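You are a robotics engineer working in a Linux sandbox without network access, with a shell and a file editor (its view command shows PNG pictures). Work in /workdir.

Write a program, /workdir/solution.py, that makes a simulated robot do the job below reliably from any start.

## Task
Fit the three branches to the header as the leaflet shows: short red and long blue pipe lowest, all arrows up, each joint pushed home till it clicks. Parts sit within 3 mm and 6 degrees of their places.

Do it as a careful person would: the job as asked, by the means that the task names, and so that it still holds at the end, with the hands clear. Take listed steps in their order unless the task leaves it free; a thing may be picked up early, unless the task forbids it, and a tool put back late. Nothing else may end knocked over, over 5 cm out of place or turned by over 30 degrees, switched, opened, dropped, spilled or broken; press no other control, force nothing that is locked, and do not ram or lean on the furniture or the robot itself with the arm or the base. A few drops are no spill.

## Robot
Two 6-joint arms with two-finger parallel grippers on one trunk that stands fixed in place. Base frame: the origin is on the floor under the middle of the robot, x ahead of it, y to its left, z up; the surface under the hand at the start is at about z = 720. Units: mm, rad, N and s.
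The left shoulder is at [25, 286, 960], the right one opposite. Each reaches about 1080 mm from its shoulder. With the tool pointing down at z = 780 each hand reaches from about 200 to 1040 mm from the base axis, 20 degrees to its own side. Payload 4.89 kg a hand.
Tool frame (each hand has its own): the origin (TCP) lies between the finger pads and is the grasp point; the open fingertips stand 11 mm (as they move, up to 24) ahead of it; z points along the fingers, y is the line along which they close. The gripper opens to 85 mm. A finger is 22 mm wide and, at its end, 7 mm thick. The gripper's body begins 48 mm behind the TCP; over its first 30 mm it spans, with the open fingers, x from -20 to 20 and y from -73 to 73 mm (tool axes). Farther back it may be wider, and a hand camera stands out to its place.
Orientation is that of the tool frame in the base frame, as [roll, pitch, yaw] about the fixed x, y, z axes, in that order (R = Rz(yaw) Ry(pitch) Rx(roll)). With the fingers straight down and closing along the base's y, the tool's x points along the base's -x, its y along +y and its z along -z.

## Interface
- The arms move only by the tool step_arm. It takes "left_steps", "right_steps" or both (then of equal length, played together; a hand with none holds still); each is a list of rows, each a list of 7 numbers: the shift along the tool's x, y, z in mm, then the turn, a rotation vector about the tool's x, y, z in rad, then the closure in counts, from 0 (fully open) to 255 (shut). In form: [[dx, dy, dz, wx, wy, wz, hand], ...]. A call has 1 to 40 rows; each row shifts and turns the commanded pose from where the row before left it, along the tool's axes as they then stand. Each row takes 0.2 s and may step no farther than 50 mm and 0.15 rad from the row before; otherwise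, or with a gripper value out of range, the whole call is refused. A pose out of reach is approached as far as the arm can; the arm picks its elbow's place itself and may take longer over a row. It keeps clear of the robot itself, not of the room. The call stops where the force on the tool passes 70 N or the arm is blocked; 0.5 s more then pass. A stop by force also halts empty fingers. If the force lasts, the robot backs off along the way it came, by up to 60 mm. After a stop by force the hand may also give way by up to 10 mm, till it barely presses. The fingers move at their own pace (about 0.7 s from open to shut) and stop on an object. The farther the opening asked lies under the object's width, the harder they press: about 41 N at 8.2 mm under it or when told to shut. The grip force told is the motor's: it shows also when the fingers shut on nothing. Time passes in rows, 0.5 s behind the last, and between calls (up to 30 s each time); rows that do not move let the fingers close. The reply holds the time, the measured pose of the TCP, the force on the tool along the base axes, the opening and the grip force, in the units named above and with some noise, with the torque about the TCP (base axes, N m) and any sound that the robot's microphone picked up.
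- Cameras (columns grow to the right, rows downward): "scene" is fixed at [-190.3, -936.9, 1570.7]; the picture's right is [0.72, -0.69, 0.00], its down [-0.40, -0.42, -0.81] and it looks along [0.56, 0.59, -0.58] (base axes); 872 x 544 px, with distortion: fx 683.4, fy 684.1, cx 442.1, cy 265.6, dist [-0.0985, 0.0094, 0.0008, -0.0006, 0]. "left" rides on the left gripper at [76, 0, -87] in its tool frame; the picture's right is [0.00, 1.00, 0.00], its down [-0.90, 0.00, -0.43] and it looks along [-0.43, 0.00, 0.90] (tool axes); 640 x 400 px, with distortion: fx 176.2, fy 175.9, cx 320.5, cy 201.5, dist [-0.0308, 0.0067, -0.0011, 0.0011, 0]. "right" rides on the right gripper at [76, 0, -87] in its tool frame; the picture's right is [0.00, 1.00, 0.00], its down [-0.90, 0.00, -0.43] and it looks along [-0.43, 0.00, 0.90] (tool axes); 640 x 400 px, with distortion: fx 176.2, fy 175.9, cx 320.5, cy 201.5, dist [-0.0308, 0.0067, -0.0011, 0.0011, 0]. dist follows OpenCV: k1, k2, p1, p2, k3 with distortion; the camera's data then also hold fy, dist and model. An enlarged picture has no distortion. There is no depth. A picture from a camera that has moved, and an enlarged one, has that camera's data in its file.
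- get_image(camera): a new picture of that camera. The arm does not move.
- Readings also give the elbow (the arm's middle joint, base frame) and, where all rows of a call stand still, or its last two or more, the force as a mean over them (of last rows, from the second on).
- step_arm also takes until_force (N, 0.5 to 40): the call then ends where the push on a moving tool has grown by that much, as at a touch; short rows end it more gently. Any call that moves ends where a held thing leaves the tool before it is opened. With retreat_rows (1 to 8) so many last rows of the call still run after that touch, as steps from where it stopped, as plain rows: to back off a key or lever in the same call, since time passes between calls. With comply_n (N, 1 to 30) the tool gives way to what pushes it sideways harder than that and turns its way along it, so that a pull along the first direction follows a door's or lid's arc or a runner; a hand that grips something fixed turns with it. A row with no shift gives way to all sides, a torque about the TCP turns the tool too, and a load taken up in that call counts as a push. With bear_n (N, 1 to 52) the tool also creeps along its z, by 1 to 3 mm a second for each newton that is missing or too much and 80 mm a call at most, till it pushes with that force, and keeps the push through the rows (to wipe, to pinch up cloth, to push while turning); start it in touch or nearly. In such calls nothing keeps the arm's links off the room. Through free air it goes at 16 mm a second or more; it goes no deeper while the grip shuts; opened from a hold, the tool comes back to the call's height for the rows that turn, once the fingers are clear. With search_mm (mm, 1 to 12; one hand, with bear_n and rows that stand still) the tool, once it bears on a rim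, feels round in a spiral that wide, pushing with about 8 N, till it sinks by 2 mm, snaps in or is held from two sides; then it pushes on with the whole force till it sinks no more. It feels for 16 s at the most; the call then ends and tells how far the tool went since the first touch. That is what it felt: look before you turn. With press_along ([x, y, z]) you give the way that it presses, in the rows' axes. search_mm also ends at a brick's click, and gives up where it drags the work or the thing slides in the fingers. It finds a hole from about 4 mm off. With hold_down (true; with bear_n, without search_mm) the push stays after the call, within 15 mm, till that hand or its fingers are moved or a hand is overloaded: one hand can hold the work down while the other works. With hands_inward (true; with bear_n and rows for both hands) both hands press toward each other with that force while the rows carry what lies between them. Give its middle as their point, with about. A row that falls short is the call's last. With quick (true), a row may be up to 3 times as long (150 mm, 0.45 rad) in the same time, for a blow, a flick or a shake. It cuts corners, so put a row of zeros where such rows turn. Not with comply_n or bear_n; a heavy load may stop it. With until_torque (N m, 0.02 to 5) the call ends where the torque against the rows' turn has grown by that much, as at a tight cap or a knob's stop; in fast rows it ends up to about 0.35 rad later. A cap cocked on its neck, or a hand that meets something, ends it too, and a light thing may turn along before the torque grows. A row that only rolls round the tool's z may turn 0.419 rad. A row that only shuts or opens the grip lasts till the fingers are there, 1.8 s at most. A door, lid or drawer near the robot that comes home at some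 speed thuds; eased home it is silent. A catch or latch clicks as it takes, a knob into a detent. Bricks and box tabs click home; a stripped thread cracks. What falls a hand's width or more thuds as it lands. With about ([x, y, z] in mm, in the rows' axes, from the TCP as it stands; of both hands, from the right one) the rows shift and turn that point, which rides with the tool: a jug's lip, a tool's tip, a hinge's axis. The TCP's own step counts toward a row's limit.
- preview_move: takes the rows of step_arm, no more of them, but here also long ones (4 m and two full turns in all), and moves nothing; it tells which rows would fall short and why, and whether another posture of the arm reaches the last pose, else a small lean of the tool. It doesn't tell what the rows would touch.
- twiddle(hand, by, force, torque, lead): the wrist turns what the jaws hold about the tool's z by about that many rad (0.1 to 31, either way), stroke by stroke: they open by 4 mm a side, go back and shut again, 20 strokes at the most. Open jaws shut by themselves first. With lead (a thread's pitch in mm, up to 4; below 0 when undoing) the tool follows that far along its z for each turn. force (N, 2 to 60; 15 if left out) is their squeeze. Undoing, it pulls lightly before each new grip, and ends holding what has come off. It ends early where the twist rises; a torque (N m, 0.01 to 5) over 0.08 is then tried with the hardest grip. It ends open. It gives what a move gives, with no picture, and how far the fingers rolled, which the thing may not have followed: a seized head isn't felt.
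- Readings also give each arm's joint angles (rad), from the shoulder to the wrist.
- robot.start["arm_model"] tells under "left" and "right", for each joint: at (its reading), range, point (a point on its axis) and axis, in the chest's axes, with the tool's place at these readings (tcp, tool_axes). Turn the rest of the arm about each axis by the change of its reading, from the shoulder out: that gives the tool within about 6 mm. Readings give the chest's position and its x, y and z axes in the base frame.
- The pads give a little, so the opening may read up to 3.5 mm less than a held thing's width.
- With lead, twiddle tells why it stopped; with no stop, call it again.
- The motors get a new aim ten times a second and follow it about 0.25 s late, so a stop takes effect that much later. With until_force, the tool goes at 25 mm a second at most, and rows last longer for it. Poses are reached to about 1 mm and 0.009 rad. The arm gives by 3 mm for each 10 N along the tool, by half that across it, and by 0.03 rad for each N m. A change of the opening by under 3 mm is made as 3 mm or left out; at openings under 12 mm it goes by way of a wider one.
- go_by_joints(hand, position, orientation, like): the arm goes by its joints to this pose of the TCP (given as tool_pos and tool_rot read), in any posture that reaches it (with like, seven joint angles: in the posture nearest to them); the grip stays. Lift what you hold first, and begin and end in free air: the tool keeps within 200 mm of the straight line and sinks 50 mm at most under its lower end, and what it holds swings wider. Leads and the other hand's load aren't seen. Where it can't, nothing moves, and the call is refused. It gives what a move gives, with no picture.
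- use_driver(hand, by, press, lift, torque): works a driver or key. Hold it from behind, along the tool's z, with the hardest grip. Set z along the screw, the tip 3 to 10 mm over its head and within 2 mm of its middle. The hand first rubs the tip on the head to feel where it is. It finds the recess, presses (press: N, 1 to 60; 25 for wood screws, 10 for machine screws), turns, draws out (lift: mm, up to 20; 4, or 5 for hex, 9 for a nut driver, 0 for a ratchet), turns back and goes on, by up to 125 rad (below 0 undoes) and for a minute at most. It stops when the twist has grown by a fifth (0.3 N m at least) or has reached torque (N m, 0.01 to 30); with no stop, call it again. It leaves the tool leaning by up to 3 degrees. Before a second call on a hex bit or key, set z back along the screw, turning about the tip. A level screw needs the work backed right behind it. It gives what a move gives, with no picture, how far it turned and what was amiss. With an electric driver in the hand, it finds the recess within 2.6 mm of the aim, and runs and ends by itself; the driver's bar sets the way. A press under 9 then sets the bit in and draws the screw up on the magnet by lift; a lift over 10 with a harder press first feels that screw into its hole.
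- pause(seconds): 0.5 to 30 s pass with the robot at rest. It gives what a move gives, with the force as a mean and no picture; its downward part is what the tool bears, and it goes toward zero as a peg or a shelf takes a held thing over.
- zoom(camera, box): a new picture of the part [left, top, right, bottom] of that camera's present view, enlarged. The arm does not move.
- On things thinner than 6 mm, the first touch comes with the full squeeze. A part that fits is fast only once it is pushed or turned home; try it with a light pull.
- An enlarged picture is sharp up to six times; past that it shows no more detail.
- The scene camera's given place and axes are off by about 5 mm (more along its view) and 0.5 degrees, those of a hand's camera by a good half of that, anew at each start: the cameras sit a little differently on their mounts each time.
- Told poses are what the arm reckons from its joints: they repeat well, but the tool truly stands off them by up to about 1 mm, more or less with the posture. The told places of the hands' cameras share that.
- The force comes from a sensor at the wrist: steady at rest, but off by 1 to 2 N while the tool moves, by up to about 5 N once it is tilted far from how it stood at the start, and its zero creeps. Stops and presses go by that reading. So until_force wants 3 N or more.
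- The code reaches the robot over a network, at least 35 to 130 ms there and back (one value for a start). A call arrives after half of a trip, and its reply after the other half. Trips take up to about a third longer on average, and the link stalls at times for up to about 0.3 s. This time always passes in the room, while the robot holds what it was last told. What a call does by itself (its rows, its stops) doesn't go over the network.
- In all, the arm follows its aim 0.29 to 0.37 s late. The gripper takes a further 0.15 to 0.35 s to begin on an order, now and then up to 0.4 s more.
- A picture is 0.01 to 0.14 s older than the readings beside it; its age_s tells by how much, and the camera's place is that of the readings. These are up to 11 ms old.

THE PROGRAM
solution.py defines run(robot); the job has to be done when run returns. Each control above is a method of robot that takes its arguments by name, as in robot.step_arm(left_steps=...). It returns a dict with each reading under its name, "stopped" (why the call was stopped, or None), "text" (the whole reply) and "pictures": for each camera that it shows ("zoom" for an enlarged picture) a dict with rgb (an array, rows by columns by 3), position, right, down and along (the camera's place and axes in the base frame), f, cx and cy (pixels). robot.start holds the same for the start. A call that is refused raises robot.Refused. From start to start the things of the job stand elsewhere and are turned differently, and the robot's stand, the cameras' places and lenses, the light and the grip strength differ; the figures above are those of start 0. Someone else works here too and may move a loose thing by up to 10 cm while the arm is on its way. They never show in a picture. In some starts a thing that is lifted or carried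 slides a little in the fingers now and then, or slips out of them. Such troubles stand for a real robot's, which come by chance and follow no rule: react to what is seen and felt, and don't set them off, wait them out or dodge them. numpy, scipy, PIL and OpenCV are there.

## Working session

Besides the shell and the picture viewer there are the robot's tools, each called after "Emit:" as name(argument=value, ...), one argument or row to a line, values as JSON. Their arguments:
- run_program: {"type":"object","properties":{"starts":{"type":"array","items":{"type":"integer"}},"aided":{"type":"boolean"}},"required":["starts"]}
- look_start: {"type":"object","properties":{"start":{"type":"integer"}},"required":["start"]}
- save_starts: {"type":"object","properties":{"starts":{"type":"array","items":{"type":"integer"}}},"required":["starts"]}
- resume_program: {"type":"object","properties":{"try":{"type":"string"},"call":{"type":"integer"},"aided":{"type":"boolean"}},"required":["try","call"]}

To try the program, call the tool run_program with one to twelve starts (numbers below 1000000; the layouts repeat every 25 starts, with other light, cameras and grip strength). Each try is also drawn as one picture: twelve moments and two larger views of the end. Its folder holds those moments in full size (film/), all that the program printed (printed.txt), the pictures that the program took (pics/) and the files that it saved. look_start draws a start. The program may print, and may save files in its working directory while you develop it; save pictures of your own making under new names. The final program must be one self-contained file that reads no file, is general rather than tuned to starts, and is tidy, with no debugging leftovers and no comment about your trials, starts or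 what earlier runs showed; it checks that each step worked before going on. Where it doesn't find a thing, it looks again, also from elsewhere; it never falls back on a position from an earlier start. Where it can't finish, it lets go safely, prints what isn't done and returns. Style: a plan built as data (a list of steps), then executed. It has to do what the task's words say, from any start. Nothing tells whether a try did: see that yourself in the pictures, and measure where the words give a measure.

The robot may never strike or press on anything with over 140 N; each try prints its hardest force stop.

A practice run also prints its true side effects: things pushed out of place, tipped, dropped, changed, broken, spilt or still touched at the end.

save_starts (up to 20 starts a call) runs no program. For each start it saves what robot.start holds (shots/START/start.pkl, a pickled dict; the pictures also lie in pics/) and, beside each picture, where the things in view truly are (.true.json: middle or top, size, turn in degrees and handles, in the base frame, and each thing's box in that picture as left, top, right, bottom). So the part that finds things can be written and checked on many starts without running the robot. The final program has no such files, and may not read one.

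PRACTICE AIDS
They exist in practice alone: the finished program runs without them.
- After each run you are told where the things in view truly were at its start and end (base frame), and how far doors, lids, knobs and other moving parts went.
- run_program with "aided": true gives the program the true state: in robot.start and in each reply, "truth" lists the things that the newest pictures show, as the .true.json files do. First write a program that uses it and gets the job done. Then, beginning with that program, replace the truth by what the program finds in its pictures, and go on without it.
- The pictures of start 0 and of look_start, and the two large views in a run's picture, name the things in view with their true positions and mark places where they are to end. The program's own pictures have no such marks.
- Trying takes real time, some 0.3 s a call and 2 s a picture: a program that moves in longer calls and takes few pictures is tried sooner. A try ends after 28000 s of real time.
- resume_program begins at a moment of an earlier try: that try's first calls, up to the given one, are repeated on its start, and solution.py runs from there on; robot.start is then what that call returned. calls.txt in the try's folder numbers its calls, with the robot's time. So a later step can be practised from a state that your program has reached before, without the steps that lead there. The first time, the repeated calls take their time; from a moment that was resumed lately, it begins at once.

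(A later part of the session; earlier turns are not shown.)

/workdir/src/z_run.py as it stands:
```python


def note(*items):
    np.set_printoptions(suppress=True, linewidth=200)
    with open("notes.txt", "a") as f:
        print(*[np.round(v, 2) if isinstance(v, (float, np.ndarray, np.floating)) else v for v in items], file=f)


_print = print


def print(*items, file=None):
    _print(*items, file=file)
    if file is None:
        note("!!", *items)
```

Emit:
run_program(
  starts=[25,26,27,28,30,35],
)

```text
start 25: the program ran to its end; ended at 936 s after 520 calls; force stops 0; side effects: none; picture: runs/015_start25/film.png
truly, at the start (base frame, mm): short red pipe middle [775.0, 260.0, 743.0], turned 6.0 degrees; check valve middle [487.0, -147.0, 734.0], turned 144.0 degrees; long red pipe middle [570.0, 134.0, 743.0], turned -113.0 degrees; red stop end middle [475.0, -505.0, 733.0], turned -33.0 degrees; long blue pipe middle [529.0, 250.0, 743.0], turned -26.0 degrees; ball valve middle [627.0, -379.0, 746.0], turned 130.0 degrees; short blue pipe middle [550.0, -65.0, 743.0], turned 36.0 degrees; blue stop end middle [428.0, -295.0, 734.0], turned 19.0 degrees; thick grey pipe middle [532.0, 118.0, 743.0], turned 81.0 degrees; pipe reducer middle [702.0, -380.0, 744.0], turned 23.0 degrees; thin grey pipe middle [648.0, 240.0, 780.0], turned -90.0 degrees; white stop end middle [468.0, -321.0, 730.0], turned -158.0 degrees; header stand middle [638.0, -80.0, 768.0], turned -90.0 degrees; header kit board middle [648.0, -80.0, 737.0], turned -90.0 degrees; air vent middle [610.0, 424.0, 762.0], turned -90.0 degrees; blue thermometer middle [548.0, 424.0, 743.0], turned -90.0 degrees
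truly, at the end (base frame, mm): short red pipe middle [638.0, 15.0, 815.0], turned 156.0 degrees; check valve middle [638.0, 15.0, 860.0], turned -31.0 degrees; long red pipe middle [638.0, 15.0, 917.0], turned 156.0 degrees; red stop end middle [638.0, 15.0, 957.0], turned -37.0 degrees; long blue pipe middle [638.0, -80.0, 826.0], turned 152.0 degrees; ball valve middle [631.0, -80.0, 885.0], turned -90.0 degrees; short blue pipe middle [638.0, -80.0, 934.0], turned -129.0 degrees; blue stop end middle [638.0, -80.0, 963.0], turned -160.0 degrees; thick grey pipe middle [638.0, -175.0, 815.0], turned -157.0 degrees; pipe reducer middle [638.0, -175.0, 855.0], turned -128.0 degrees; thin grey pipe middle [638.0, -175.0, 906.0], turned 46.0 degrees; white stop end middle [638.0, -175.0, 946.0], turned 25.0 degrees; blue valve cap middle [533.0, 565.0, 735.0], turned -90.0 degrees; red thermometer middle [548.0, 496.0, 743.0], turned -90.0 degrees; blue valve cap middle [533.0, 630.0, 735.0], turned -90.0 degrees; blue thermometer middle [548.0, 424.0, 743.0], turned -90.0 degrees
All three branches are fitted.

start 26: the program ran to its end; ended at 950 s after 432 calls; force stops 0; side effects: pressed on wall front with the arm or base; picture: runs/015_start26/film.png
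truly, at the start (base frame, mm): short red pipe middle [712.0, 323.0, 731.0], turned 23.0 degrees; check valve middle [586.0, -324.0, 746.0], turned 176.0 degrees; long red pipe middle [448.0, 53.0, 743.0], turned 162.0 degrees; red stop end middle [792.0, -241.0, 734.0], turned 18.0 degrees; long blue pipe middle [617.0, 474.0, 731.0], turned 79.0 degrees; ball valve middle [522.0, -370.0, 734.0], turned -89.0 degrees; short blue pipe middle [677.0, 276.0, 743.0], turned -164.0 degrees; blue stop end middle [444.0, -63.0, 746.0], turned -137.0 degrees; thick grey pipe middle [530.0, 380.0, 743.0], turned -99.0 degrees; pipe reducer middle [615.0, -432.0, 733.0], turned -100.0 degrees; thin grey pipe middle [548.0, 340.0, 780.0], turned -90.0 degrees; white stop end middle [462.0, -281.0, 742.0], turned 127.0 degrees; header kit board middle [548.0, 20.0, 737.0], turned -90.0 degrees; header stand middle [538.0, 20.0, 768.0], turned -90.0 degrees; air vent middle [510.0, 524.0, 762.0], turned -90.0 degrees; leaflet middle [824.0, -10.0, 853.0], turned -92.0 degrees
truly, at the end (base frame, mm): short red pipe middle [712.0, 323.0, 731.0], turned 23.0 degrees; check valve middle [586.0, -324.0, 746.0], turned 176.0 degrees; long red pipe middle [448.0, 53.0, 743.0], turned 162.0 degrees; red stop end middle [792.0, -241.0, 734.0], turned 18.0 degrees; long blue pipe middle [538.0, 20.0, 826.0], turned 145.0 degrees; ball valve middle [522.0, -370.0, 734.0], turned -89.0 degrees; short blue pipe middle [677.0, 276.0, 743.0], turned -164.0 degrees; blue stop end middle [444.0, -63.0, 746.0], turned -137.0 degrees; thick grey pipe middle [530.0, 380.0, 743.0], turned -99.0 degrees; pipe reducer middle [615.0, -432.0, 733.0], turned -100.0 degrees; thin grey pipe middle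 [548.0, 340.0, 780.0], turned -90.0 degrees; white stop end middle [462.0, -281.0, 742.0], turned 127.0 degrees; red thermometer middle [448.0, 596.0, 743.0], turned -90.0 degrees; blue thermometer middle [448.0, 524.0, 743.0], turned -90.0 degrees; air vent middle [510.0, 596.0, 762.0], turned -90.0 degrees; air vent middle [510.0, 524.0, 762.0], turned -90.0 degrees
fit the long blue pipe to the blue branch: the long blue pipe has moved
fit the short red pipe to the red branch: the left hand stopped on its way: stopped in row 22 (left hand): the arm was blocked (hand on something outside); the commanded pose is now the measured one
fit the short red pipe to the red branch: the short red pipe is not in sight
fit the short red pipe to the red branch: the left hand stopped on its way: stopped in row 18 (left hand): the arm was blocked (hand on something outside); the commanded pose is now the measured one
fit the short red pipe to the red branch: the left hand stopped on its way: stopped in row 18 (left hand): the arm was blocked (hand on something outside); the commanded pose is now the measured one
fit the short red pipe to the red branch: the left hand stopped on its way: stopped in row 18 (left hand): the arm was blocked (hand on something outside); the commanded pose is now the measured one
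fit the short red pipe to the red branch: the left hand stopped on its way: stopped in row 18 (left hand): the arm was blocked (hand on something outside); the commanded pose is now the measured one
fit the short red pipe to the red branch: the left hand stopped on its way: stopped in row 18 (left hand): the arm was blocked (hand on something outside); the commanded pose is now the measured one
fit the short red pipe to the red branch: the short red pipe is not in sight
Not done: fit the short red pipe to the red branch; fit the thick grey pipe to the white branch; fit the ball valve to the blue branch; fit the check valve to the red branch; fit the reducer to the white branch; fit the short blue pipe to the blue branch; fit the long red pipe to the red branch; fit the thin grey pipe to the white branch; fit the blue stop end to the blue branch; fit the red stop end to the red branch; fit the white stop end to the white branch

start 27: the program ran to its end; ended at 460 s after 239 calls; force stops 0; side effects: none; picture: runs/015_start27/film.png
truly, at the start (base frame, mm): short red pipe middle [647.0, 319.0, 743.0], turned -116.0 degrees; check valve middle [430.0, -193.0, 746.0], turned 167.0 degrees; long red pipe middle [461.0, 145.0, 743.0], turned -161.0 degrees; red stop end middle [389.0, -150.0, 734.0], turned 170.0 degrees; long blue pipe middle [658.0, 197.0, 743.0], turned -175.0 degrees; ball valve middle [394.0, -386.0, 739.0], turned 162.0 degrees; short blue pipe middle [421.0, 54.0, 743.0], turned 0.0 degrees; blue stop end middle [662.0, -467.0, 734.0], turned 126.0 degrees; thick grey pipe middle [451.0, 300.0, 743.0], turned 0.0 degrees; pipe reducer middle [633.0, -295.0, 745.0], turned 123.0 degrees; thin grey pipe middle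 [548.0, 290.0, 780.0], turned -90.0 degrees; white stop end middle [436.0, -59.0, 742.0], turned -126.0 degrees; header kit board middle [548.0, -30.0, 737.0], turned -90.0 degrees; header stand middle [538.0, -30.0, 768.0], turned -90.0 degrees; leaflet middle [804.0, 42.0, 853.0], turned -91.0 degrees; air vent middle [510.0, 474.0, 762.0], turned -90.0 degrees
truly, at the end (base frame, mm): short red pipe middle [538.0, 65.0, 815.0], turned -170.0 degrees; check valve middle [430.0, -193.0, 746.0], turned 167.0 degrees; long red pipe middle [461.0, 145.0, 743.0], turned -161.0 degrees; red stop end middle [389.0, -150.0, 734.0], turned 170.0 degrees; long blue pipe middle [538.0, -30.0, 826.0], turned 154.0 degrees; ball valve middle [394.0, -386.0, 739.0], turned 162.0 degrees; short blue pipe middle [421.0, 54.0, 743.0], turned 0.0 degrees; blue stop end middle [662.0, -467.0, 734.0], turned 126.0 degrees; thick grey pipe middle [538.0, -125.0, 815.0], turned -165.0 degrees; pipe reducer middle [633.0, -295.0, 745.0], turned 123.0 degrees; thin grey pipe middle [548.0, 290.0, 780.0], turned -90.0 degrees; white stop end middle [436.0, -59.0, 742.0], turned -126.0 degrees; red thermometer middle [448.0, 546.0, 743.0], turned -90.0 degrees; air vent middle [510.0, 546.0, 762.0], turned -90.0 degrees; blue thermometer middle [448.0, 474.0, 743.0], turned -90.0 degrees; blue valve cap middle [433.0, 615.0, 735.0], turned -90.0 degrees
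fit the ball valve to the blue branch: the right hand stopped on its way: None
fit the ball valve to the blue branch: the right hand stopped on its way: None
fit the ball valve to the blue branch: the right hand stopped on its way: None
fit the ball valve to the blue branch: the right hand stopped on its way: None
fit the ball valve to the blue branch: the right hand stopped on its way: None
fit the ball valve to the blue branch: the right hand stopped on its way: None
fit the ball valve to the blue branch: the right hand stopped on its way: None
fit the ball valve to the blue branch: the right hand stopped on its way: None
Not done: fit the ball valve to the blue branch; fit the check valve to the red branch; fit the reducer to the white branch; fit the short blue pipe to the blue branch; fit the long red pipe to the red branch; fit the thin grey pipe to the white branch; fit the blue stop end to the blue branch; fit the red stop end to the red branch; fit the white stop end to the white branch

start 28: the program ran to its end; ended at 1185 s after 623 calls; force stops 0; side effects: none; picture: runs/015_start28/film.png
truly, at the start (base frame, mm): short red pipe middle [763.0, 262.0, 743.0], turned -14.0 degrees; check valve middle [663.0, -328.0, 746.0], turned 177.0 degrees; long red pipe middle [537.0, 203.0, 743.0], turned 3.0 degrees; red stop end middle [468.0, -346.0, 733.0], turned 147.0 degrees; long blue pipe middle [528.0, 317.0, 743.0], turned -53.0 degrees; ball valve middle [794.0, -299.0, 742.0], turned -23.0 degrees; short blue pipe middle [545.0, 82.0, 743.0], turned -44.0 degrees; blue stop end middle [717.0, -423.0, 733.0], turned -102.0 degrees; thick grey pipe middle [592.0, 175.0, 743.0], turned -116.0 degrees; pipe reducer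 middle [571.0, -277.0, 745.0], turned 33.0 degrees; thin grey pipe middle [648.0, 290.0, 780.0], turned -90.0 degrees; white stop end middle [616.0, -320.0, 742.0], turned 176.0 degrees; header stand middle [638.0, -30.0, 768.0], turned -90.0 degrees; header kit board middle [648.0, -30.0, 737.0], turned -90.0 degrees; leaflet middle [905.0, -7.0, 853.0], turned -92.0 degrees
truly, at the end (base frame, mm): short red pipe middle [638.0, 65.0, 815.0], turned 146.0 degrees; check valve middle [638.0, 65.0, 860.0], turned 90.0 degrees; long red pipe middle [638.0, 65.0, 917.0], turned 143.0 degrees; red stop end middle [638.0, 65.0, 957.0], turned 36.0 degrees; long blue pipe middle [638.0, -30.0, 826.0], turned 133.0 degrees; ball valve middle [632.0, -30.0, 885.0], turned -88.0 degrees; short blue pipe middle [638.0, -30.0, 934.0], turned 96.0 degrees; blue stop end middle [638.0, -30.0, 963.0], turned -95.0 degrees; thick grey pipe middle [638.0, -125.0, 815.0], turned -155.0 degrees; pipe reducer middle [638.0, -125.0, 855.0], turned -129.0 degrees; thin grey pipe middle [638.0, -125.0, 906.0], turned 55.0 degrees; white stop end middle [638.0, -125.0, 946.0], turned -111.0 degrees; red thermometer middle [548.0, 546.0, 743.0], turned -90.0 degrees; blue valve cap middle [533.0, 615.0, 735.0], turned -90.0 degrees; blue thermometer middle [548.0, 474.0, 743.0], turned -90.0 degrees; air vent middle [610.0, 546.0, 762.0], turned -90.0 degrees
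fit the white stop end to the white branch: the white stop end did not come up
All three branches are fitted.

start 30: the program ran to its end; ended at 1049 s after 557 calls; force stops 0; side effects: none; picture: runs/015_start30/film.png
truly, at the start (base frame, mm): short red pipe middle [450.0, 203.0, 743.0], turned -104.0 degrees; check valve middle [449.0, 50.0, 746.0], turned 179.0 degrees; long red pipe middle [670.0, 393.0, 743.0], turned -30.0 degrees; red stop end middle [674.0, -196.0, 746.0], turned -73.0 degrees; long blue pipe middle [588.0, 512.0, 731.0], turned -90.0 degrees; ball valve middle [606.0, -282.0, 746.0], turned 117.0 degrees; short blue pipe middle [662.0, 337.0, 743.0], turned 143.0 degrees; blue stop end middle [509.0, -180.0, 746.0], turned -15.0 degrees; thick grey pipe middle [435.0, 351.0, 743.0], turned -160.0 degrees; pipe reducer middle [437.0, -255.0, 745.0], turned -86.0 degrees; thin grey pipe middle [548.0, 390.0, 780.0], turned -90.0 degrees; white stop end middle [449.0, -214.0, 742.0], turned -114.0 degrees; leaflet middle [821.0, 96.0, 853.0], turned -87.0 degrees; air vent middle [510.0, 574.0, 762.0], turned -90.0 degrees; header kit board middle [548.0, 70.0, 737.0], turned -90.0 degrees; header stand middle [538.0, 70.0, 768.0], turned -90.0 degrees
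truly, at the end (base frame, mm): short red pipe middle [538.0, 165.0, 815.0], turned 165.0 degrees; check valve middle [538.0, 165.0, 860.0], turned -89.0 degrees; long red pipe middle [538.0, 165.0, 917.0], turned 171.0 degrees; red stop end middle [538.0, 165.0, 957.0], turned 163.0 degrees; long blue pipe middle [538.0, 70.0, 826.0], turned 147.0 degrees; ball valve middle [532.0, 70.0, 885.0], turned -93.0 degrees; short blue pipe middle [538.0, 70.0, 934.0], turned -179.0 degrees; blue stop end middle [538.0, 70.0, 963.0], turned -130.0 degrees; thick grey pipe middle [538.0, -25.0, 815.0], turned -179.0 degrees; pipe reducer middle [538.0, -25.0, 855.0], turned 172.0 degrees; thin grey pipe middle [538.0, -25.0, 906.0], turned 15.0 degrees; white stop end middle [538.0, -25.0, 946.0], turned -108.0 degrees; blue thermometer middle [448.0, 574.0, 743.0], turned -90.0 degrees; air vent middle [510.0, 574.0, 762.0], turned -90.0 degrees; red thermometer middle [448.0, 646.0, 743.0], turned -90.0 degrees; air vent middle [510.0, 646.0, 762.0], turned -90.0 degrees
fit the check valve to the red branch: the check valve did not come up
All three branches are fitted.

start 35: the program ran to its end; ended at 1588 s after 796 calls; force stops 0; side effects: riser tap low on the floor; picture: runs/015_start35/film.png
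truly, at the start (base frame, mm): short red pipe middle [770.0, 460.0, 731.0], turned -118.0 degrees; check valve middle [825.0, -337.0, 734.0], turned 26.0 degrees; long red pipe middle [563.0, 129.0, 743.0], turned -7.0 degrees; red stop end middle [690.0, -443.0, 738.0], turned -74.0 degrees; long blue pipe middle [520.0, 64.0, 743.0], turned 172.0 degrees; ball valve middle [527.0, -398.0, 746.0], turned -113.0 degrees; short blue pipe middle [697.0, 389.0, 731.0], turned -111.0 degrees; blue stop end middle [666.0, -277.0, 746.0], turned -113.0 degrees; thick grey pipe middle [539.0, 228.0, 743.0], turned 159.0 degrees; pipe reducer middle [745.0, -271.0, 745.0], turned -154.0 degrees; thin grey pipe middle [648.0, 290.0, 780.0], turned -90.0 degrees; white stop end middle [551.0, -116.0, 742.0], turned -115.0 degrees; air vent middle [610.0, 474.0, 762.0], turned -90.0 degrees; blue thermometer middle [548.0, 474.0, 743.0], turned -90.0 degrees; header kit board middle [648.0, -30.0, 737.0], turned -90.0 degrees; header stand middle [638.0, -30.0, 768.0], turned -90.0 degrees
truly, at the end (base frame, mm): short red pipe middle [638.0, 65.0, 815.0], turned -98.0 degrees; check valve middle [825.0, -337.0, 734.0], turned 26.0 degrees; long red pipe middle [563.0, 129.0, 743.0], turned -7.0 degrees; red stop end middle [690.0, -443.0, 738.0], turned -74.0 degrees; long blue pipe middle [638.0, -30.0, 826.0], turned 159.0 degrees; ball valve middle [527.0, -398.0, 746.0], turned -113.0 degrees; short blue pipe middle [697.0, 389.0, 731.0], turned -111.0 degrees; blue stop end middle [666.0, -277.0, 746.0], turned -113.0 degrees; thick grey pipe middle [394.0, -452.0, 11.0], turned -10.0 degrees; pipe reducer middle [745.0, -271.0, 745.0], turned -154.0 degrees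; thin grey pipe middle [648.0, 290.0, 780.0], turned -90.0 degrees; white stop end middle [551.0, -116.0, 742.0], turned -115.0 degrees; red thermometer middle [548.0, 546.0, 743.0], turned -90.0 degrees; blue valve cap middle [533.0, 615.0, 735.0], turned -90.0 degrees; blue thermometer middle [548.0, 474.0, 743.0], turned -90.0 degrees; air vent middle [610.0, 546.0, 762.0], turned -90.0 degrees
fit the thick grey pipe to the white branch: the left hand stopped on its way: stopped in row 33 (left hand): the held thing left the tool; the commanded pose is now the measured one
fit the thick grey pipe to the white branch: the thick grey pipe is not in sight
fit the thick grey pipe to the white branch: the thick grey pipe is not in sight
fit the thick grey pipe to the white branch: the thick grey pipe is not in sight
fit the thick grey pipe to the white branch: the thick grey pipe is not in sight
fit the thick grey pipe to the white branch: the thick grey pipe is not in sight
fit the thick grey pipe to the white branch: the thick grey pipe is not in sight
fit the thick grey pipe to the white branch: the thick grey pipe is not in sight
Not done: fit the thick grey pipe to the white branch; fit the ball valve to the blue branch; fit the check valve to the red branch; fit the reducer to the white branch; fit the short blue pipe to the blue branch; fit the long red pipe to the red branch; fit the thin grey pipe to the white branch; fit the blue stop end to the blue branch; fit the red stop end to the red branch; fit the white stop end to the white branch
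```

```bash
cd /workdir && wc -l src/*.py && ls runs | tail -20 && cat build.sh
```

```text
  128 src/a_geom.py
  224 src/b_kit.py
  207 src/c_arm.py
  194 src/d_vision.py
  263 src/e_find.py
  251 src/f_grip.py
  223 src/g_bench.py
  391 src/h_work.py
   42 src/i_plan.py
   15 src/z_run.py
 1938 total
011_start26
011_start27
011_start28
011_start29
011_start30
011_start31
011_start32
011_start33
011_start34
011_start35
011_start36
012_start29
013_start29
014_start29
015_start25
015_start26
015_start27
015_start28
015_start30
015_start35
#!/bin/bash
# build.sh [dev tail]: concatenates the sources into solution.py
cd /workdir; cat src/[a-y]_*.py > core.py; cat core.py ${1:-src/z_run.py} > solution.py
```

```bash
cd /workdir && cat src/a_geom.py src/b_kit.py src/c_arm.py
```

```text
"""Fits the three branches to the pipe header, layer by layer as the leaflet shows.

Every part is found in pictures, taken with a slanted grip so that the hand can stand it up,
measured again over its joint, and pushed down until the click is heard. Units: mm, rad, N.
"""
from dataclasses import dataclass, replace
from functools import cached_property, lru_cache
from itertools import product

import cv2
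import numpy as np
from scipy import ndimage
from scipy.spatial.transform import Rotation

UP = np.array([0.0, 0.0, 1.0])
TABLE_Z = 720.0


class Trouble(Exception):
    """A step did not work; it may be tried again."""


# ---------------------------------------------------------------- geometry

def unit(v):
    v = np.asarray(v, float)
    return v / np.linalg.norm(v, axis=-1, keepdims=True)


def level(angle):
    """The horizontal direction at this azimuth."""
    return np.array([np.cos(angle), np.sin(angle), 0.0])


def turn(rotvec):
    return Rotation.from_rotvec(rotvec).as_matrix()


def angle_between(a, b):
    return float(np.arccos(np.clip(unit(a) @ unit(b), -1, 1)))


def axes(z, x_hint):
    """The rotation with this z axis and its x axis as near as can be to the hint."""
    z = unit(z)
    y = unit(np.cross(z, x_hint))
    return np.column_stack([np.cross(y, z), y, z])


class Pose:
    def __init__(self, p=(0, 0, 0), R=None):
        self.p = np.array(p, float)
        self.R = np.eye(3) if R is None else np.array(R, float)

    x = property(lambda self: self.R[:, 0])
    y = property(lambda self: self.R[:, 1])
    z = property(lambda self: self.R[:, 2])

    def __call__(self, points):
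        return np.asarray(points, float) @ self.R.T + self.p

    def __matmul__(self, other):
        return Pose(self(other.p), self.R @ other.R)

    def inv(self):
        return Pose(-self.p @ self.R, self.R.T)

    def local(self, points):
        return (np.asarray(points, float) - self.p) @ self.R

    def shifted(self, shift):
        return Pose(self.p + shift, self.R)

    def nudged(self, change):
        """Shifted and turned by six numbers in its own axes."""
        return self @ Pose(change[:3], turn(change[3:]))


class Solid:
    """A box (three half sizes) or a cylinder along z (radius and half length)."""

    def __init__(self, pose, half):
        self.pose, self.half = pose, np.array(half, float)
        self.reach = float(np.linalg.norm(self.half))

    def placed(self, pose):
        return Solid(pose @ self.pose, self.half)

    def distance(self, points):
        q = self.pose.local(points)
        if len(self.half) == 2:
            q = np.stack([np.hypot(q[..., 0], q[..., 1]), q[..., 2]], -1)
        q = np.abs(q) - self.half
        return np.linalg.norm(np.maximum(q, 0), axis=-1) + np.minimum(q.max(-1), 0)

    def skin(self, spacing):
        """Points on the surface."""
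        lines = [np.linspace(-h, h, int(np.ceil(2 * h / spacing)) + 1) for h in self.half]
        if len(self.half) == 3:
            grid = np.stack(np.meshgrid(*lines), -1).reshape(-1, 3)
            return self.pose(grid[np.isclose(np.abs(grid), self.half).any(1)])
        around = np.linspace(0, 2 * np.pi, 4 * max(2, int(1.8 * self.half[0] / spacing)), endpoint=False)
        return self.pose([self.half[0] * level(a) + z * UP for a in around for z in lines[1]])


def box(xs, ys, zs):
    spans = np.array([xs, ys, zs], float)
    return Solid(Pose(spans.mean(1)), np.abs(spans[:, 1] - spans[:, 0]) / 2)


def rod(a, b, radius):
    a, b = np.array(a, float), np.array(b, float)
    hint = np.eye(3)[np.argmin(np.abs(b - a))]
    return Solid(Pose((a + b) / 2, axes(b - a, hint)), (radius, np.linalg.norm(b - a) / 2))


def distances(solids, points, limit=60.0):
    """For each point the distance to the nearest solid, told up to the limit."""
    flat = points.reshape(-1, 3)
    result = np.full(len(flat), limit)
    if len(flat):
        low, high = flat.min(0), flat.max(0)
        middle, spread = (low + high) / 2, np.linalg.norm(high - low) / 2
        for solid in solids:
            if solid.distance(middle) < spread + limit:
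                result = np.minimum(result, solid.distance(flat))
    return result.reshape(points.shape[:-1])


# ---------------------------------------------------------------- the kit

# Colours as log(red / green), log(blue / green) and how far they scatter.
COLOURS = {"mat": (-0.14, -0.08, 0.045), "wood": (0.13, -0.23, 0.055), "dark wood": (0.23, -0.34, 0.07),
           "slate": (-0.11, 0.11, 0.045), "grey": (0.0, 0.01, 0.045), "red": (0.75, -0.03, 0.17),
           "blue": (-0.40, 0.52, 0.14), "brass": (0.22, -0.80, 0.15)}
VIVID = ("red", "blue", "brass")


def colour_index(name):
    """The place in COLOURS; steel and white count as grey."""
    return list(COLOURS).index(name if name in COLOURS else "grey")


class Shape:
    """A rigid thing as its solids and the edges that a camera may see on it."""

    def __init__(self):
        self.solids, self.barrels, self.edges = [], [], []

    def add_line(self, a, b, colour=None, spacing=2.5):
        count = max(2, int(np.linalg.norm(np.subtract(b, a)) / spacing))
        points = np.linspace(a, b, count + 2)[1:-1]
        self.edges.append((points, np.tile(unit(np.subtract(b, a)), (count, 1)), colour))

    def add_loop(self, corners, colour=None, spacing=2.5):
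        for a, b in zip(corners, corners[1:] + corners[:1]):
            self.add_line(a, b, colour, spacing)

    def add_ring(self, middle, radius, colour=None):
        angles = np.linspace(0, 2 * np.pi, int(2.6 * radius), endpoint=False)
        spokes = np.array([level(a) for a in angles])
        self.edges.append((middle + radius * spokes, np.cross(UP, spokes), colour))

    def add_barrel(self, foot, length, radii, colour):
        foot = np.array(foot, float)
        self.barrels.append((foot, length, radii, colour))
        self.solids.append(Solid(Pose(foot + UP * length / 2), (min(radii), length / 2)))

    def add_hexagon(self, low, high, colour):
        corners = [HEX_CORNER * level(k * np.pi / 3) for k in range(6)]
        for z in (low, high):
            self.add_loop([c + z * UP for c in corners], colour)
        for corner in corners:
            self.add_line(corner + low * UP, corner + high * UP)
        for k in range(3):
            pose = Pose(UP * (low + high) / 2, turn(UP * k * np.pi / 3))
            self.solids.append(Solid(pose, (HEX_CORNER / 2, HEX_FLAT, (high - low) / 2)))

    def outline(self, eye):
        """Points, tangents and colours of the edges that show from the eye (in the shape's frame)."""
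        edges = list(self.edges)
        for foot, length, radii, colour in self.barrels:
            dx, dy, _ = eye - foot
            if np.hypot(dx, dy) > 1.3 * max(radii):
                for side in (1, -1):
                    spoke = level(np.arctan2(dy, dx) + side * np.arccos(max(radii) / np.hypot(dx, dy)))
                    a, b = foot + radii[0] * spoke, foot + radii[1] * spoke + length * UP
                    points = np.linspace(a, b, max(1, int(length / 2)) + 2)[1:-1]
                    edges.append((points, np.tile(unit(b - a), (len(points), 1)), colour))
        points, tangents = (np.vstack([e[k] for e in edges]) for k in (0, 1))
        colours = np.concatenate([[VIVID.index(c) if c in VIVID else -1] * len(p) for p, _, c in edges])
        shown = ~hidden(points, eye, self.solids, -0.12)
        return points[shown], tangents[shown], colours[shown]

    def placed(self, pose):
        return [solid.placed(pose) for solid in self.solids]


def hidden(points, eye, solids, margin):
    """Which of the points lie behind a solid as seen from the eye."""
    steps = np.array([0.7, 2, 4, 7, 11, 16, 22, 29, 37, 46, 56, 68, 82, 98])
    rays = points[:, None] + steps[:, None] * unit(eye - points)[:, None]
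    return distances(solids, rays, 5.0).min(1) < margin


HEX_FLAT, HEX_CORNER = 14.0, 16.2
JOINT_DEPTH = 22.0
HANDLE_AT = 25.5


class Part(Shape):
    """A loose part. Its origin is its middle, z is the way that is to point up, x is to face the front.

    sections: (length, lower radius, upper radius, colour) from the bottom up; no radii for a hexagon.
    bores: inner radii at the bottom and the top. arrow: how it shows which end is up, if its shape doesn't.
    """

    def __init__(self, name, sections, bores, arrow=None, handle=False):
        super().__init__()
        self.name, self.sections, self.arrow, self.handle = name, sections, arrow, handle
        self.length = sum(s[0] for s in sections)
        self.hexagon = any(s[1] is None for s in sections)
        self.radius = max(s[1] or HEX_FLAT for s in sections)
        z = -self.length / 2
        for length, lower, upper, colour in sections:
            if lower is None:
                self.add_hexagon(z, z + length, colour)
            else:
                self.add_barrel(z * UP, length, (lower, upper), colour)
                if lower == upper:
                    self.add_ring(z * UP, lower, colour)
                    self.add_ring((z + length) * UP, upper, colour)
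            z += length
        for end, bore in zip((-1, 1), bores):
            if bore:
                self.add_ring(end * self.length / 2 * UP, bore)
        if handle:
            self.add_barrel((HANDLE_AT, 0, -15), 30, (3.9, 3.9), "blue")
            self.solids += [rod((15, 0, 0), (HANDLE_AT, 0, 0), 4.5),
                            box((HANDLE_AT - 2.5, HANDLE_AT + 2.5), (-2.7, 2.7), (-16.5, 16.5))]
        self.points, self.fine_points = (np.vstack([s.skin(spacing) for s in self.solids]) for spacing in (6, 1.5))
        half = self.length / 2
        self.coat = self.paint([z for z in np.arange(2.5 - half, half - 2, 3) if arrow != "white" or abs(z) > 9], handle)
        self.beyond = self.paint([end * (half + z) for end in (1, -1) for z in (7, 10)], False)
        self.arrow_angles = np.radians((90, 270) if handle else (30, 150, 210, 330) if self.hexagon else range(0, 360, 5))

    def paint(self, heights, handle):
        """Points on the part's side at these heights, their normals and the index of their colour."""
        spots = [(self.radius_at(z) * level(a) + z * UP, level(a), self.section_at(z)[3])
                 for z in heights for a in np.arange(0, 2 * np.pi, np.pi / 12)]
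        if handle:
            spots += [((HANDLE_AT, 0, z) + 2.5 * level(a), level(a), "blue")
                      for z in range(-12, 13, 3) for a in np.arange(0, 2 * np.pi, np.pi / 4)]
        points, normals, colours = zip(*spots)
        return np.array(points), np.array(normals), np.array([colour_index(c) for c in colours])

    def section_at(self, z):
        ends = np.cumsum([s[0] for s in self.sections]) - self.length / 2
        return self.sections[min(int(np.searchsorted(ends, z)), len(ends) - 1)]

    def radius_at(self, z):
        section = self.section_at(z)
        return HEX_FLAT if section[1] is None else (section[1] + section[2]) / 2


def pipe(name, length, radius, colour):
    return Part(name, [(length, radius, radius, colour)], (radius - 2.2,) * 2, arrow="white")


def stop_end(name, radius, colour):
    sections = [(22, radius, radius, "steel"), (12, radius - 0.2, radius - 0.2, colour),
                (2, radius - 0.2, radius - 2.2, colour)]
    return Part(name, sections, (radius - 2.1, 0))


def valve(name, body, colour, handle):
    socket = (22, 13.5, 13.5, "steel")
    return Part(name, [socket, (body, None, None, colour), socket], (11.4, 11.4), "black", handle)


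PARTS = {part.name: part for part in (
    pipe("short red pipe", 66, 11, "red"), pipe("long red pipe", 88, 11, "red"),
    pipe("short blue pipe", 66, 11, "blue"), pipe("long blue pipe", 88, 11, "blue"),
    pipe("thick grey pipe", 66, 11, "grey"), pipe("thin grey pipe", 88, 7.5, "grey"),
    valve("check valve", 24, "brass", False), valve("ball valve", 30, "steel", True),
    Part("reducer", [(22, 13.5, 13.5, "steel"), (4, 13.1, 12.9, "steel"), (9, 12.9, 9.7, "steel"),
                     (22, 10, 10, "steel")], (11.4, 7.9)),
    stop_end("red stop end", 13.5, "red"), stop_end("blue stop end", 13.5, "blue"),
    stop_end("white stop end", 10, "white"))}

# The kit's frame lies on the table under the header's middle: x to the back, y toward the red branch.
BRANCH_Y = {"red": 95.0, "blue": 0.0, "white": -95.0}
BRANCHES = {"red": ("short red pipe", "check valve", "long red pipe", "red stop end"),
            "blue": ("long blue pipe", "ball valve", "short blue pipe", "blue stop end"),
            "white": ("thick grey pipe", "reducer", "thin grey pipe", "white stop end")}
BOARD_TOP, STAND_TOP, RACK_TOP, RIM = 12.0, 24.0, 34.0, 84.0
TABLE = box((-2000, 2000), (-2000, 2000), (-80, 0))
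BOARD = box((-120, 140), (-370, 370), (-20, BOARD_TOP))
STAND = box((-50, 50), (-170, 170), (0, STAND_TOP))
RACK = box((-74, 94), (236, 344), (0, RACK_TOP))
LABEL = box((-47, -33), (-56, 56), (STAND_TOP, STAND_TOP + 0.6))
RACK_HOLES = [np.array([x, y, 16.0]) for x in (-50, 10, 70) for y in (260, 320)]
PEGS = [rod((x, -320, 0), (x, -320, 24.5), 9) for x in (-65, 10, 85)]
MAIN_PIPE = [rod((0, -165, 48), (0, 165, 48), 14)] + [
    box((-17, 17), (y - 7, y + 7), (STAND_TOP, 58)) for y in (-145, -47.5, 47.5, 145)]


def with_socket(shape, rim):
    shape.add_barrel(rim - JOINT_DEPTH * UP, JOINT_DEPTH, (13.5, 13.5), "steel")
    shape.add_ring(rim, 13.5)
    shape.add_ring(rim - 0.4 * UP, 11.55)
    return shape


def header_shape():
    shape = Shape()
    shape.solids += MAIN_PIPE
    for colour, y in BRANCH_Y.items():
        with_socket(shape, np.array([0, y, RIM]))
        shape.add_ring((-24, y, STAND_TOP + 0.6), 8, colour)
    return shape


HEADER, SOCKET = header_shape(), with_socket(Shape(), np.zeros(3))
LEAFLET_WIDTH, LEAFLET_DEPTH, LEAFLET_HEIGHT = 420.0, 193.0, 265.0


def ground(points):
    """The height of the table or the kit's flat pieces under these points of the kit's frame."""
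    height = np.zeros(points.shape[:-1])
    for solid in (BOARD, STAND, RACK):
        height[(np.abs(points - solid.pose.p) < solid.half)[..., :2].all(-1)] = solid.pose.p[2] + solid.half[2]
    return height


def leaflet_solid(foot):
    """The leaning card, from the pose of the middle of its front edge."""
    lean = Pose(R=turn([0, np.arctan2(LEAFLET_DEPTH, LEAFLET_HEIGHT), 0]))
    span = LEAFLET_WIDTH / 2 + 8
    return box((-3, 140), (-span, span), (-5, np.hypot(LEAFLET_DEPTH, LEAFLET_HEIGHT) + 5)).placed(foot @ lean)



def seat_of(branch, layer):
    """The place of a branch's part in the kit's frame."""
    lengths = [PARTS[name].length for name in BRANCHES[branch][:layer + 1]]
    return Pose((0, BRANCH_Y[branch], RIM + sum(lengths) - JOINT_DEPTH * len(lengths) - lengths[-1] / 2))


def place_of(part):
    """The part's branch and its layer in it."""
    return next((branch, names.index(part.name)) for branch, names in BRANCHES.items() if part.name in names)

# ---------------------------------------------------------------- the robot

CAMERA_AT = np.array([76.0, 0.0, -87.0])
CAMERA_AXES = np.array([[0, 1, 0], [-0.903, 0, -0.43], [-0.43, 0, 0.903]])
UPPER_ARM, FOREARM, WRIST_OFFSET, WRIST_LINK, TOOL_LENGTH = 425.0, 392.0, 134.0, 100.0, 242.0
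MAX_TWIST = 2.98


def fingertip(width):
    """How far the fingertips stand ahead of the TCP at this opening."""
    return float(np.sqrt(57.15 ** 2 - (width / 2 - 5) ** 2) - 32.4)


def finger_solids(width):
    half, tip = width / 2, fingertip(width)
    return [solid for side in (1, -1) for solid in (
        box((-11, 11), (side * half, side * (half + 7)), (tip - 38, tip)),
        box((-10, 10), (side * (half + 7), side * (half + 13)), (tip - 38, tip - 6)))]


def palm_solids(width):
    half, tip = width / 2, fingertip(width)
    links = [solid for side in (1, -1) for solid in (
        box((-19, 19), (side * (half + 2), side * (half + 16)), (tip - 60, tip - 38)),
        box((-14, 14), (side * (half + 16), side * (half + 33)), (tip - 60, tip - 42)),
        box((-20, 20), (0, side * (62 + width / 7)), (-92, -46)))]
    camera = Solid(Pose((84, 0, -98), turn([0, -0.44, 0])), (14, 14, 14))
    return links + [camera, rod((38, 0, -120), (75, 0, -103), 7), rod((0, 0, -96), (0, 0, -200), 40),
                    box((-56, -26), (-19, 19), (-120, -80))]


def hand_solids(width):
    return finger_solids(width) + palm_solids(width)


@lru_cache(maxsize=None)
def finger_points(width):
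    return np.vstack([s.skin(3.7) for s in finger_solids(width)])


@lru_cache(maxsize=None)
def hand_points(width, fingers):
    return np.vstack([s.skin(12) for s in (hand_solids if fingers else palm_solids)(width)])


class Arm:
    """One arm: its posture for a tool pose, its readings and its moves."""

    def __init__(self, robot, name):
        self.robot, self.name = robot, name
        start = robot.start
        self.shoulder = np.add(start["arm_model"][name]["point"][0], start["chest position"])
        self.side = np.sign(self.shoulder[1])
        self.lens = start["pictures"][name]
        self.picture_size = np.array(self.lens["rgb"].shape[1::-1])
        self.reading = start
        self.closure = 0
        self.mount = Pose()
        self.cast = None
        self.clicked = False
        self.other = None
        self.rest = self.posed((400, 560 * self.side, 1030), -UP, 0.0)
        self.parked = self.solids(self.rest)

    @property
    def pose(self):
        rotation = Rotation.from_euler("xyz", self.reading[self.name + "_tool_rot"])
        return Pose(self.reading[self.name + "_tool_pos"], rotation.as_matrix())

    @property
    def width(self):
        return self.reading[self.name + "_gripper_width"]

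    @property
    def empty(self):
        return self.width < 8

    @property
    def force(self):
        return np.array(self.reading[self.name + "_force"])

    def wrist(self, p, z):
        """The wrist's middle, the normal of the arm's plane and the axis of the middle wrist joint."""
        middle = p - TOOL_LENGTH * z
        dx, dy = (middle - self.shoulder)[:2]
        swing = np.arcsin(min(1.0, WRIST_OFFSET / np.hypot(dx, dy)))
        normal = level(np.arctan2(dy, dx) + self.side * swing + np.pi / 2)
        return middle, normal, unit(np.cross(z, normal))

    def twist(self, pose):
        """The angle of the last joint."""
        link = self.wrist(pose.p, pose.z)[2]
        return float(np.arctan2(-link @ pose.y, -link @ pose.x))

    def posed(self, p, z, twist):
        p, z = np.asarray(p, float), unit(z)
        return Pose(p, axes(z, -self.wrist(p, z)[2]) @ turn(-twist * UP))

    def joints(self, pose):
        """Elbow, forearm's end, first wrist joint and wrist's middle; None where out of reach."""
        middle, normal, link = self.wrist(pose.p, pose.z)
        first = middle - WRIST_LINK * link
        end = first + self.side * WRIST_OFFSET * normal
        span = np.linalg.norm(end - self.shoulder)
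        if not 190 < span < UPPER_ARM + FOREARM - 12 or abs(pose.z @ normal) > 0.94:
            return None
        if abs(self.twist(pose)) > MAX_TWIST:
            return None
        bend = np.arccos((UPPER_ARM ** 2 + span ** 2 - FOREARM ** 2) / (2 * UPPER_ARM * span))
        elbow = self.shoulder + UPPER_ARM * turn(-bend * normal) @ unit(end - self.shoulder)
        return elbow, end, first, middle

    def clearance(self, pose, width, solids, load=None, fingers=True):
        """The least distance of hand, load and links from the solids; -inf where out of reach."""
        joints = self.joints(pose)
        if joints is None:
            return -np.inf
        points = hand_points(round(width), fingers)
        if load is not None:
            points = np.vstack([points, load])
        links = np.vstack([np.linspace(a, b, 6) for a, b in zip(joints, joints[1:])])
        return min(distances(solids, pose(points)).min(), distances(solids, links, 130.0).min() - 64)

    def solids(self, pose):
        """The arm as an obstacle to the other one."""
        joints = self.joints(pose) or (pose.p - TOOL_LENGTH * pose.z,)
        links = [rod(a - 50 * unit(b - a), b + 50 * unit(b - a), 70) for a, b in zip(joints, joints[1:])]
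        hand = [rod((0, 0, 30), (0, 0, -50), 60), rod((0, 0, -40), (0, 0, -130), 105), rod((0, 0, -130), (0, 0, -300), 65)]
        return links + [solid.placed(pose) for solid in hand]

    def between(self, a, b, step):
        """Poses from a to b, one a row, with the last joint kept within its range."""
        twists = self.twist(a), self.twist(b)
        swing = angle_between(a.z, b.z) + abs(twists[1] - twists[0])
        count = int(max(np.linalg.norm(b.p - a.p) / step, swing / 0.11)) + 1
        while True:
            poses = [self.posed(a.p + t * (b.p - a.p), a.z + t * (b.z - a.z), np.interp(t, (0, 1), twists))
                     for t in np.linspace(0, 1, count + 1)]
            if all(np.trace(m.R.T @ n.R) > 1 + 2 * np.cos(0.14) for m, n in zip(poses, poses[1:])):
                return poses[1:]
            count += 1 + count // 4

    def play(self, rows, **options):
        """Runs the rows; tells whether they all ran."""
        for first in range(0, len(rows), 40):
            steps = [[float(v) for v in row] + [self.closure] for row in rows[first:first + 40]]
            try:
                self.reading = self.robot.step_arm(**{self.name + "_steps": steps}, **options)
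            except self.robot.Refused as refusal:
                print(f"The {self.name} arm refused a move: {refusal}")
                return False
            self.clicked |= "snap" in str(self.reading.get("heard"))
            if self.reading["stopped"]:
                return False
        return True

    def follow(self, poses, **options):
        changes = [a.inv() @ b for a, b in zip([self.pose] + poses, poses)]
        return self.play([np.r_[c.p, Rotation.from_matrix(c.R).as_rotvec()] for c in changes], **options)

    def move(self, goal, step=30.0, **options):
        return self.follow(self.between(self.pose, goal, step), **options)

    def settle(self, goal, tolerance=0.5):
        """Takes out what is left over from a move."""
        for _ in range(4):
            if np.linalg.norm(self.pose.p - goal.p) < tolerance and np.abs(self.pose.R - goal.R).max() < 0.007:
                break
            self.move(goal, 10.0)

    def with_camera_at(self, eye, z, twist):
        pose = self.posed(eye, z, twist)
        for _ in range(4):
            pose = self.posed(eye - pose.R @ CAMERA_AT, z, twist)
        return pose

    def pixels(self, pose, points):
        """Where the points show in the whole picture when the tool is in this pose."""
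        rays = (pose.local(points) - CAMERA_AT) @ CAMERA_AXES.T
        spots = rays[:, :2] / np.maximum(rays[:, 2:], 1.0)
        square = np.minimum((spots ** 2).sum(1, keepdims=True), 4.0)
        k1, k2 = self.lens["dist"][:2]
        return spots * (1 + k1 * square + k2 * square ** 2) * self.lens["f"] + (self.lens["cx"], self.lens["cy"])

    def sees(self, pose, points):
        """Whether the points would show in the picture, clear of the own fingers."""
        pixels = self.pixels(pose, points)
        if (pixels < 12).any() or (pixels > self.picture_size - 12).any():
            return False
        rays = CAMERA_AT + unit(pose.local(points) - CAMERA_AT)[:, None] * np.arange(30, 150, 6)[:, None]
        return distances(hand_solids(self.width)[:10], rays, 9.0).min() > 4

    def look(self, points=None, zoom=5.0):
        """A picture that is enlarged as far as it still holds the points; the whole view without them."""
        whole = self.picture_size
        pixels = np.array([0 * whole, whole]) if points is None else self.pixels(self.pose, np.array(points))
        size = whole * np.clip(((np.ptp(pixels, axis=0) + 14) / whole).max(), 1 / zoom, 1)
        corner = np.clip((pixels.min(0) + pixels.max(0) - size) / 2, 0, whole - size)
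        reply = self.robot.zoom(camera=self.name, box=[int(v) for v in np.r_[corner, corner + size]])
        return View(reply["pictures"]["zoom"], self)

    def open_to(self, width):
        closure = int(round(np.interp(width, (0, 22.8, 31.9, 60.0, 85.0), (255, 185, 160, 79, 0))))
        if closure != self.closure:
            self.closure = closure
            self.play([np.zeros(6)] * 2)
```

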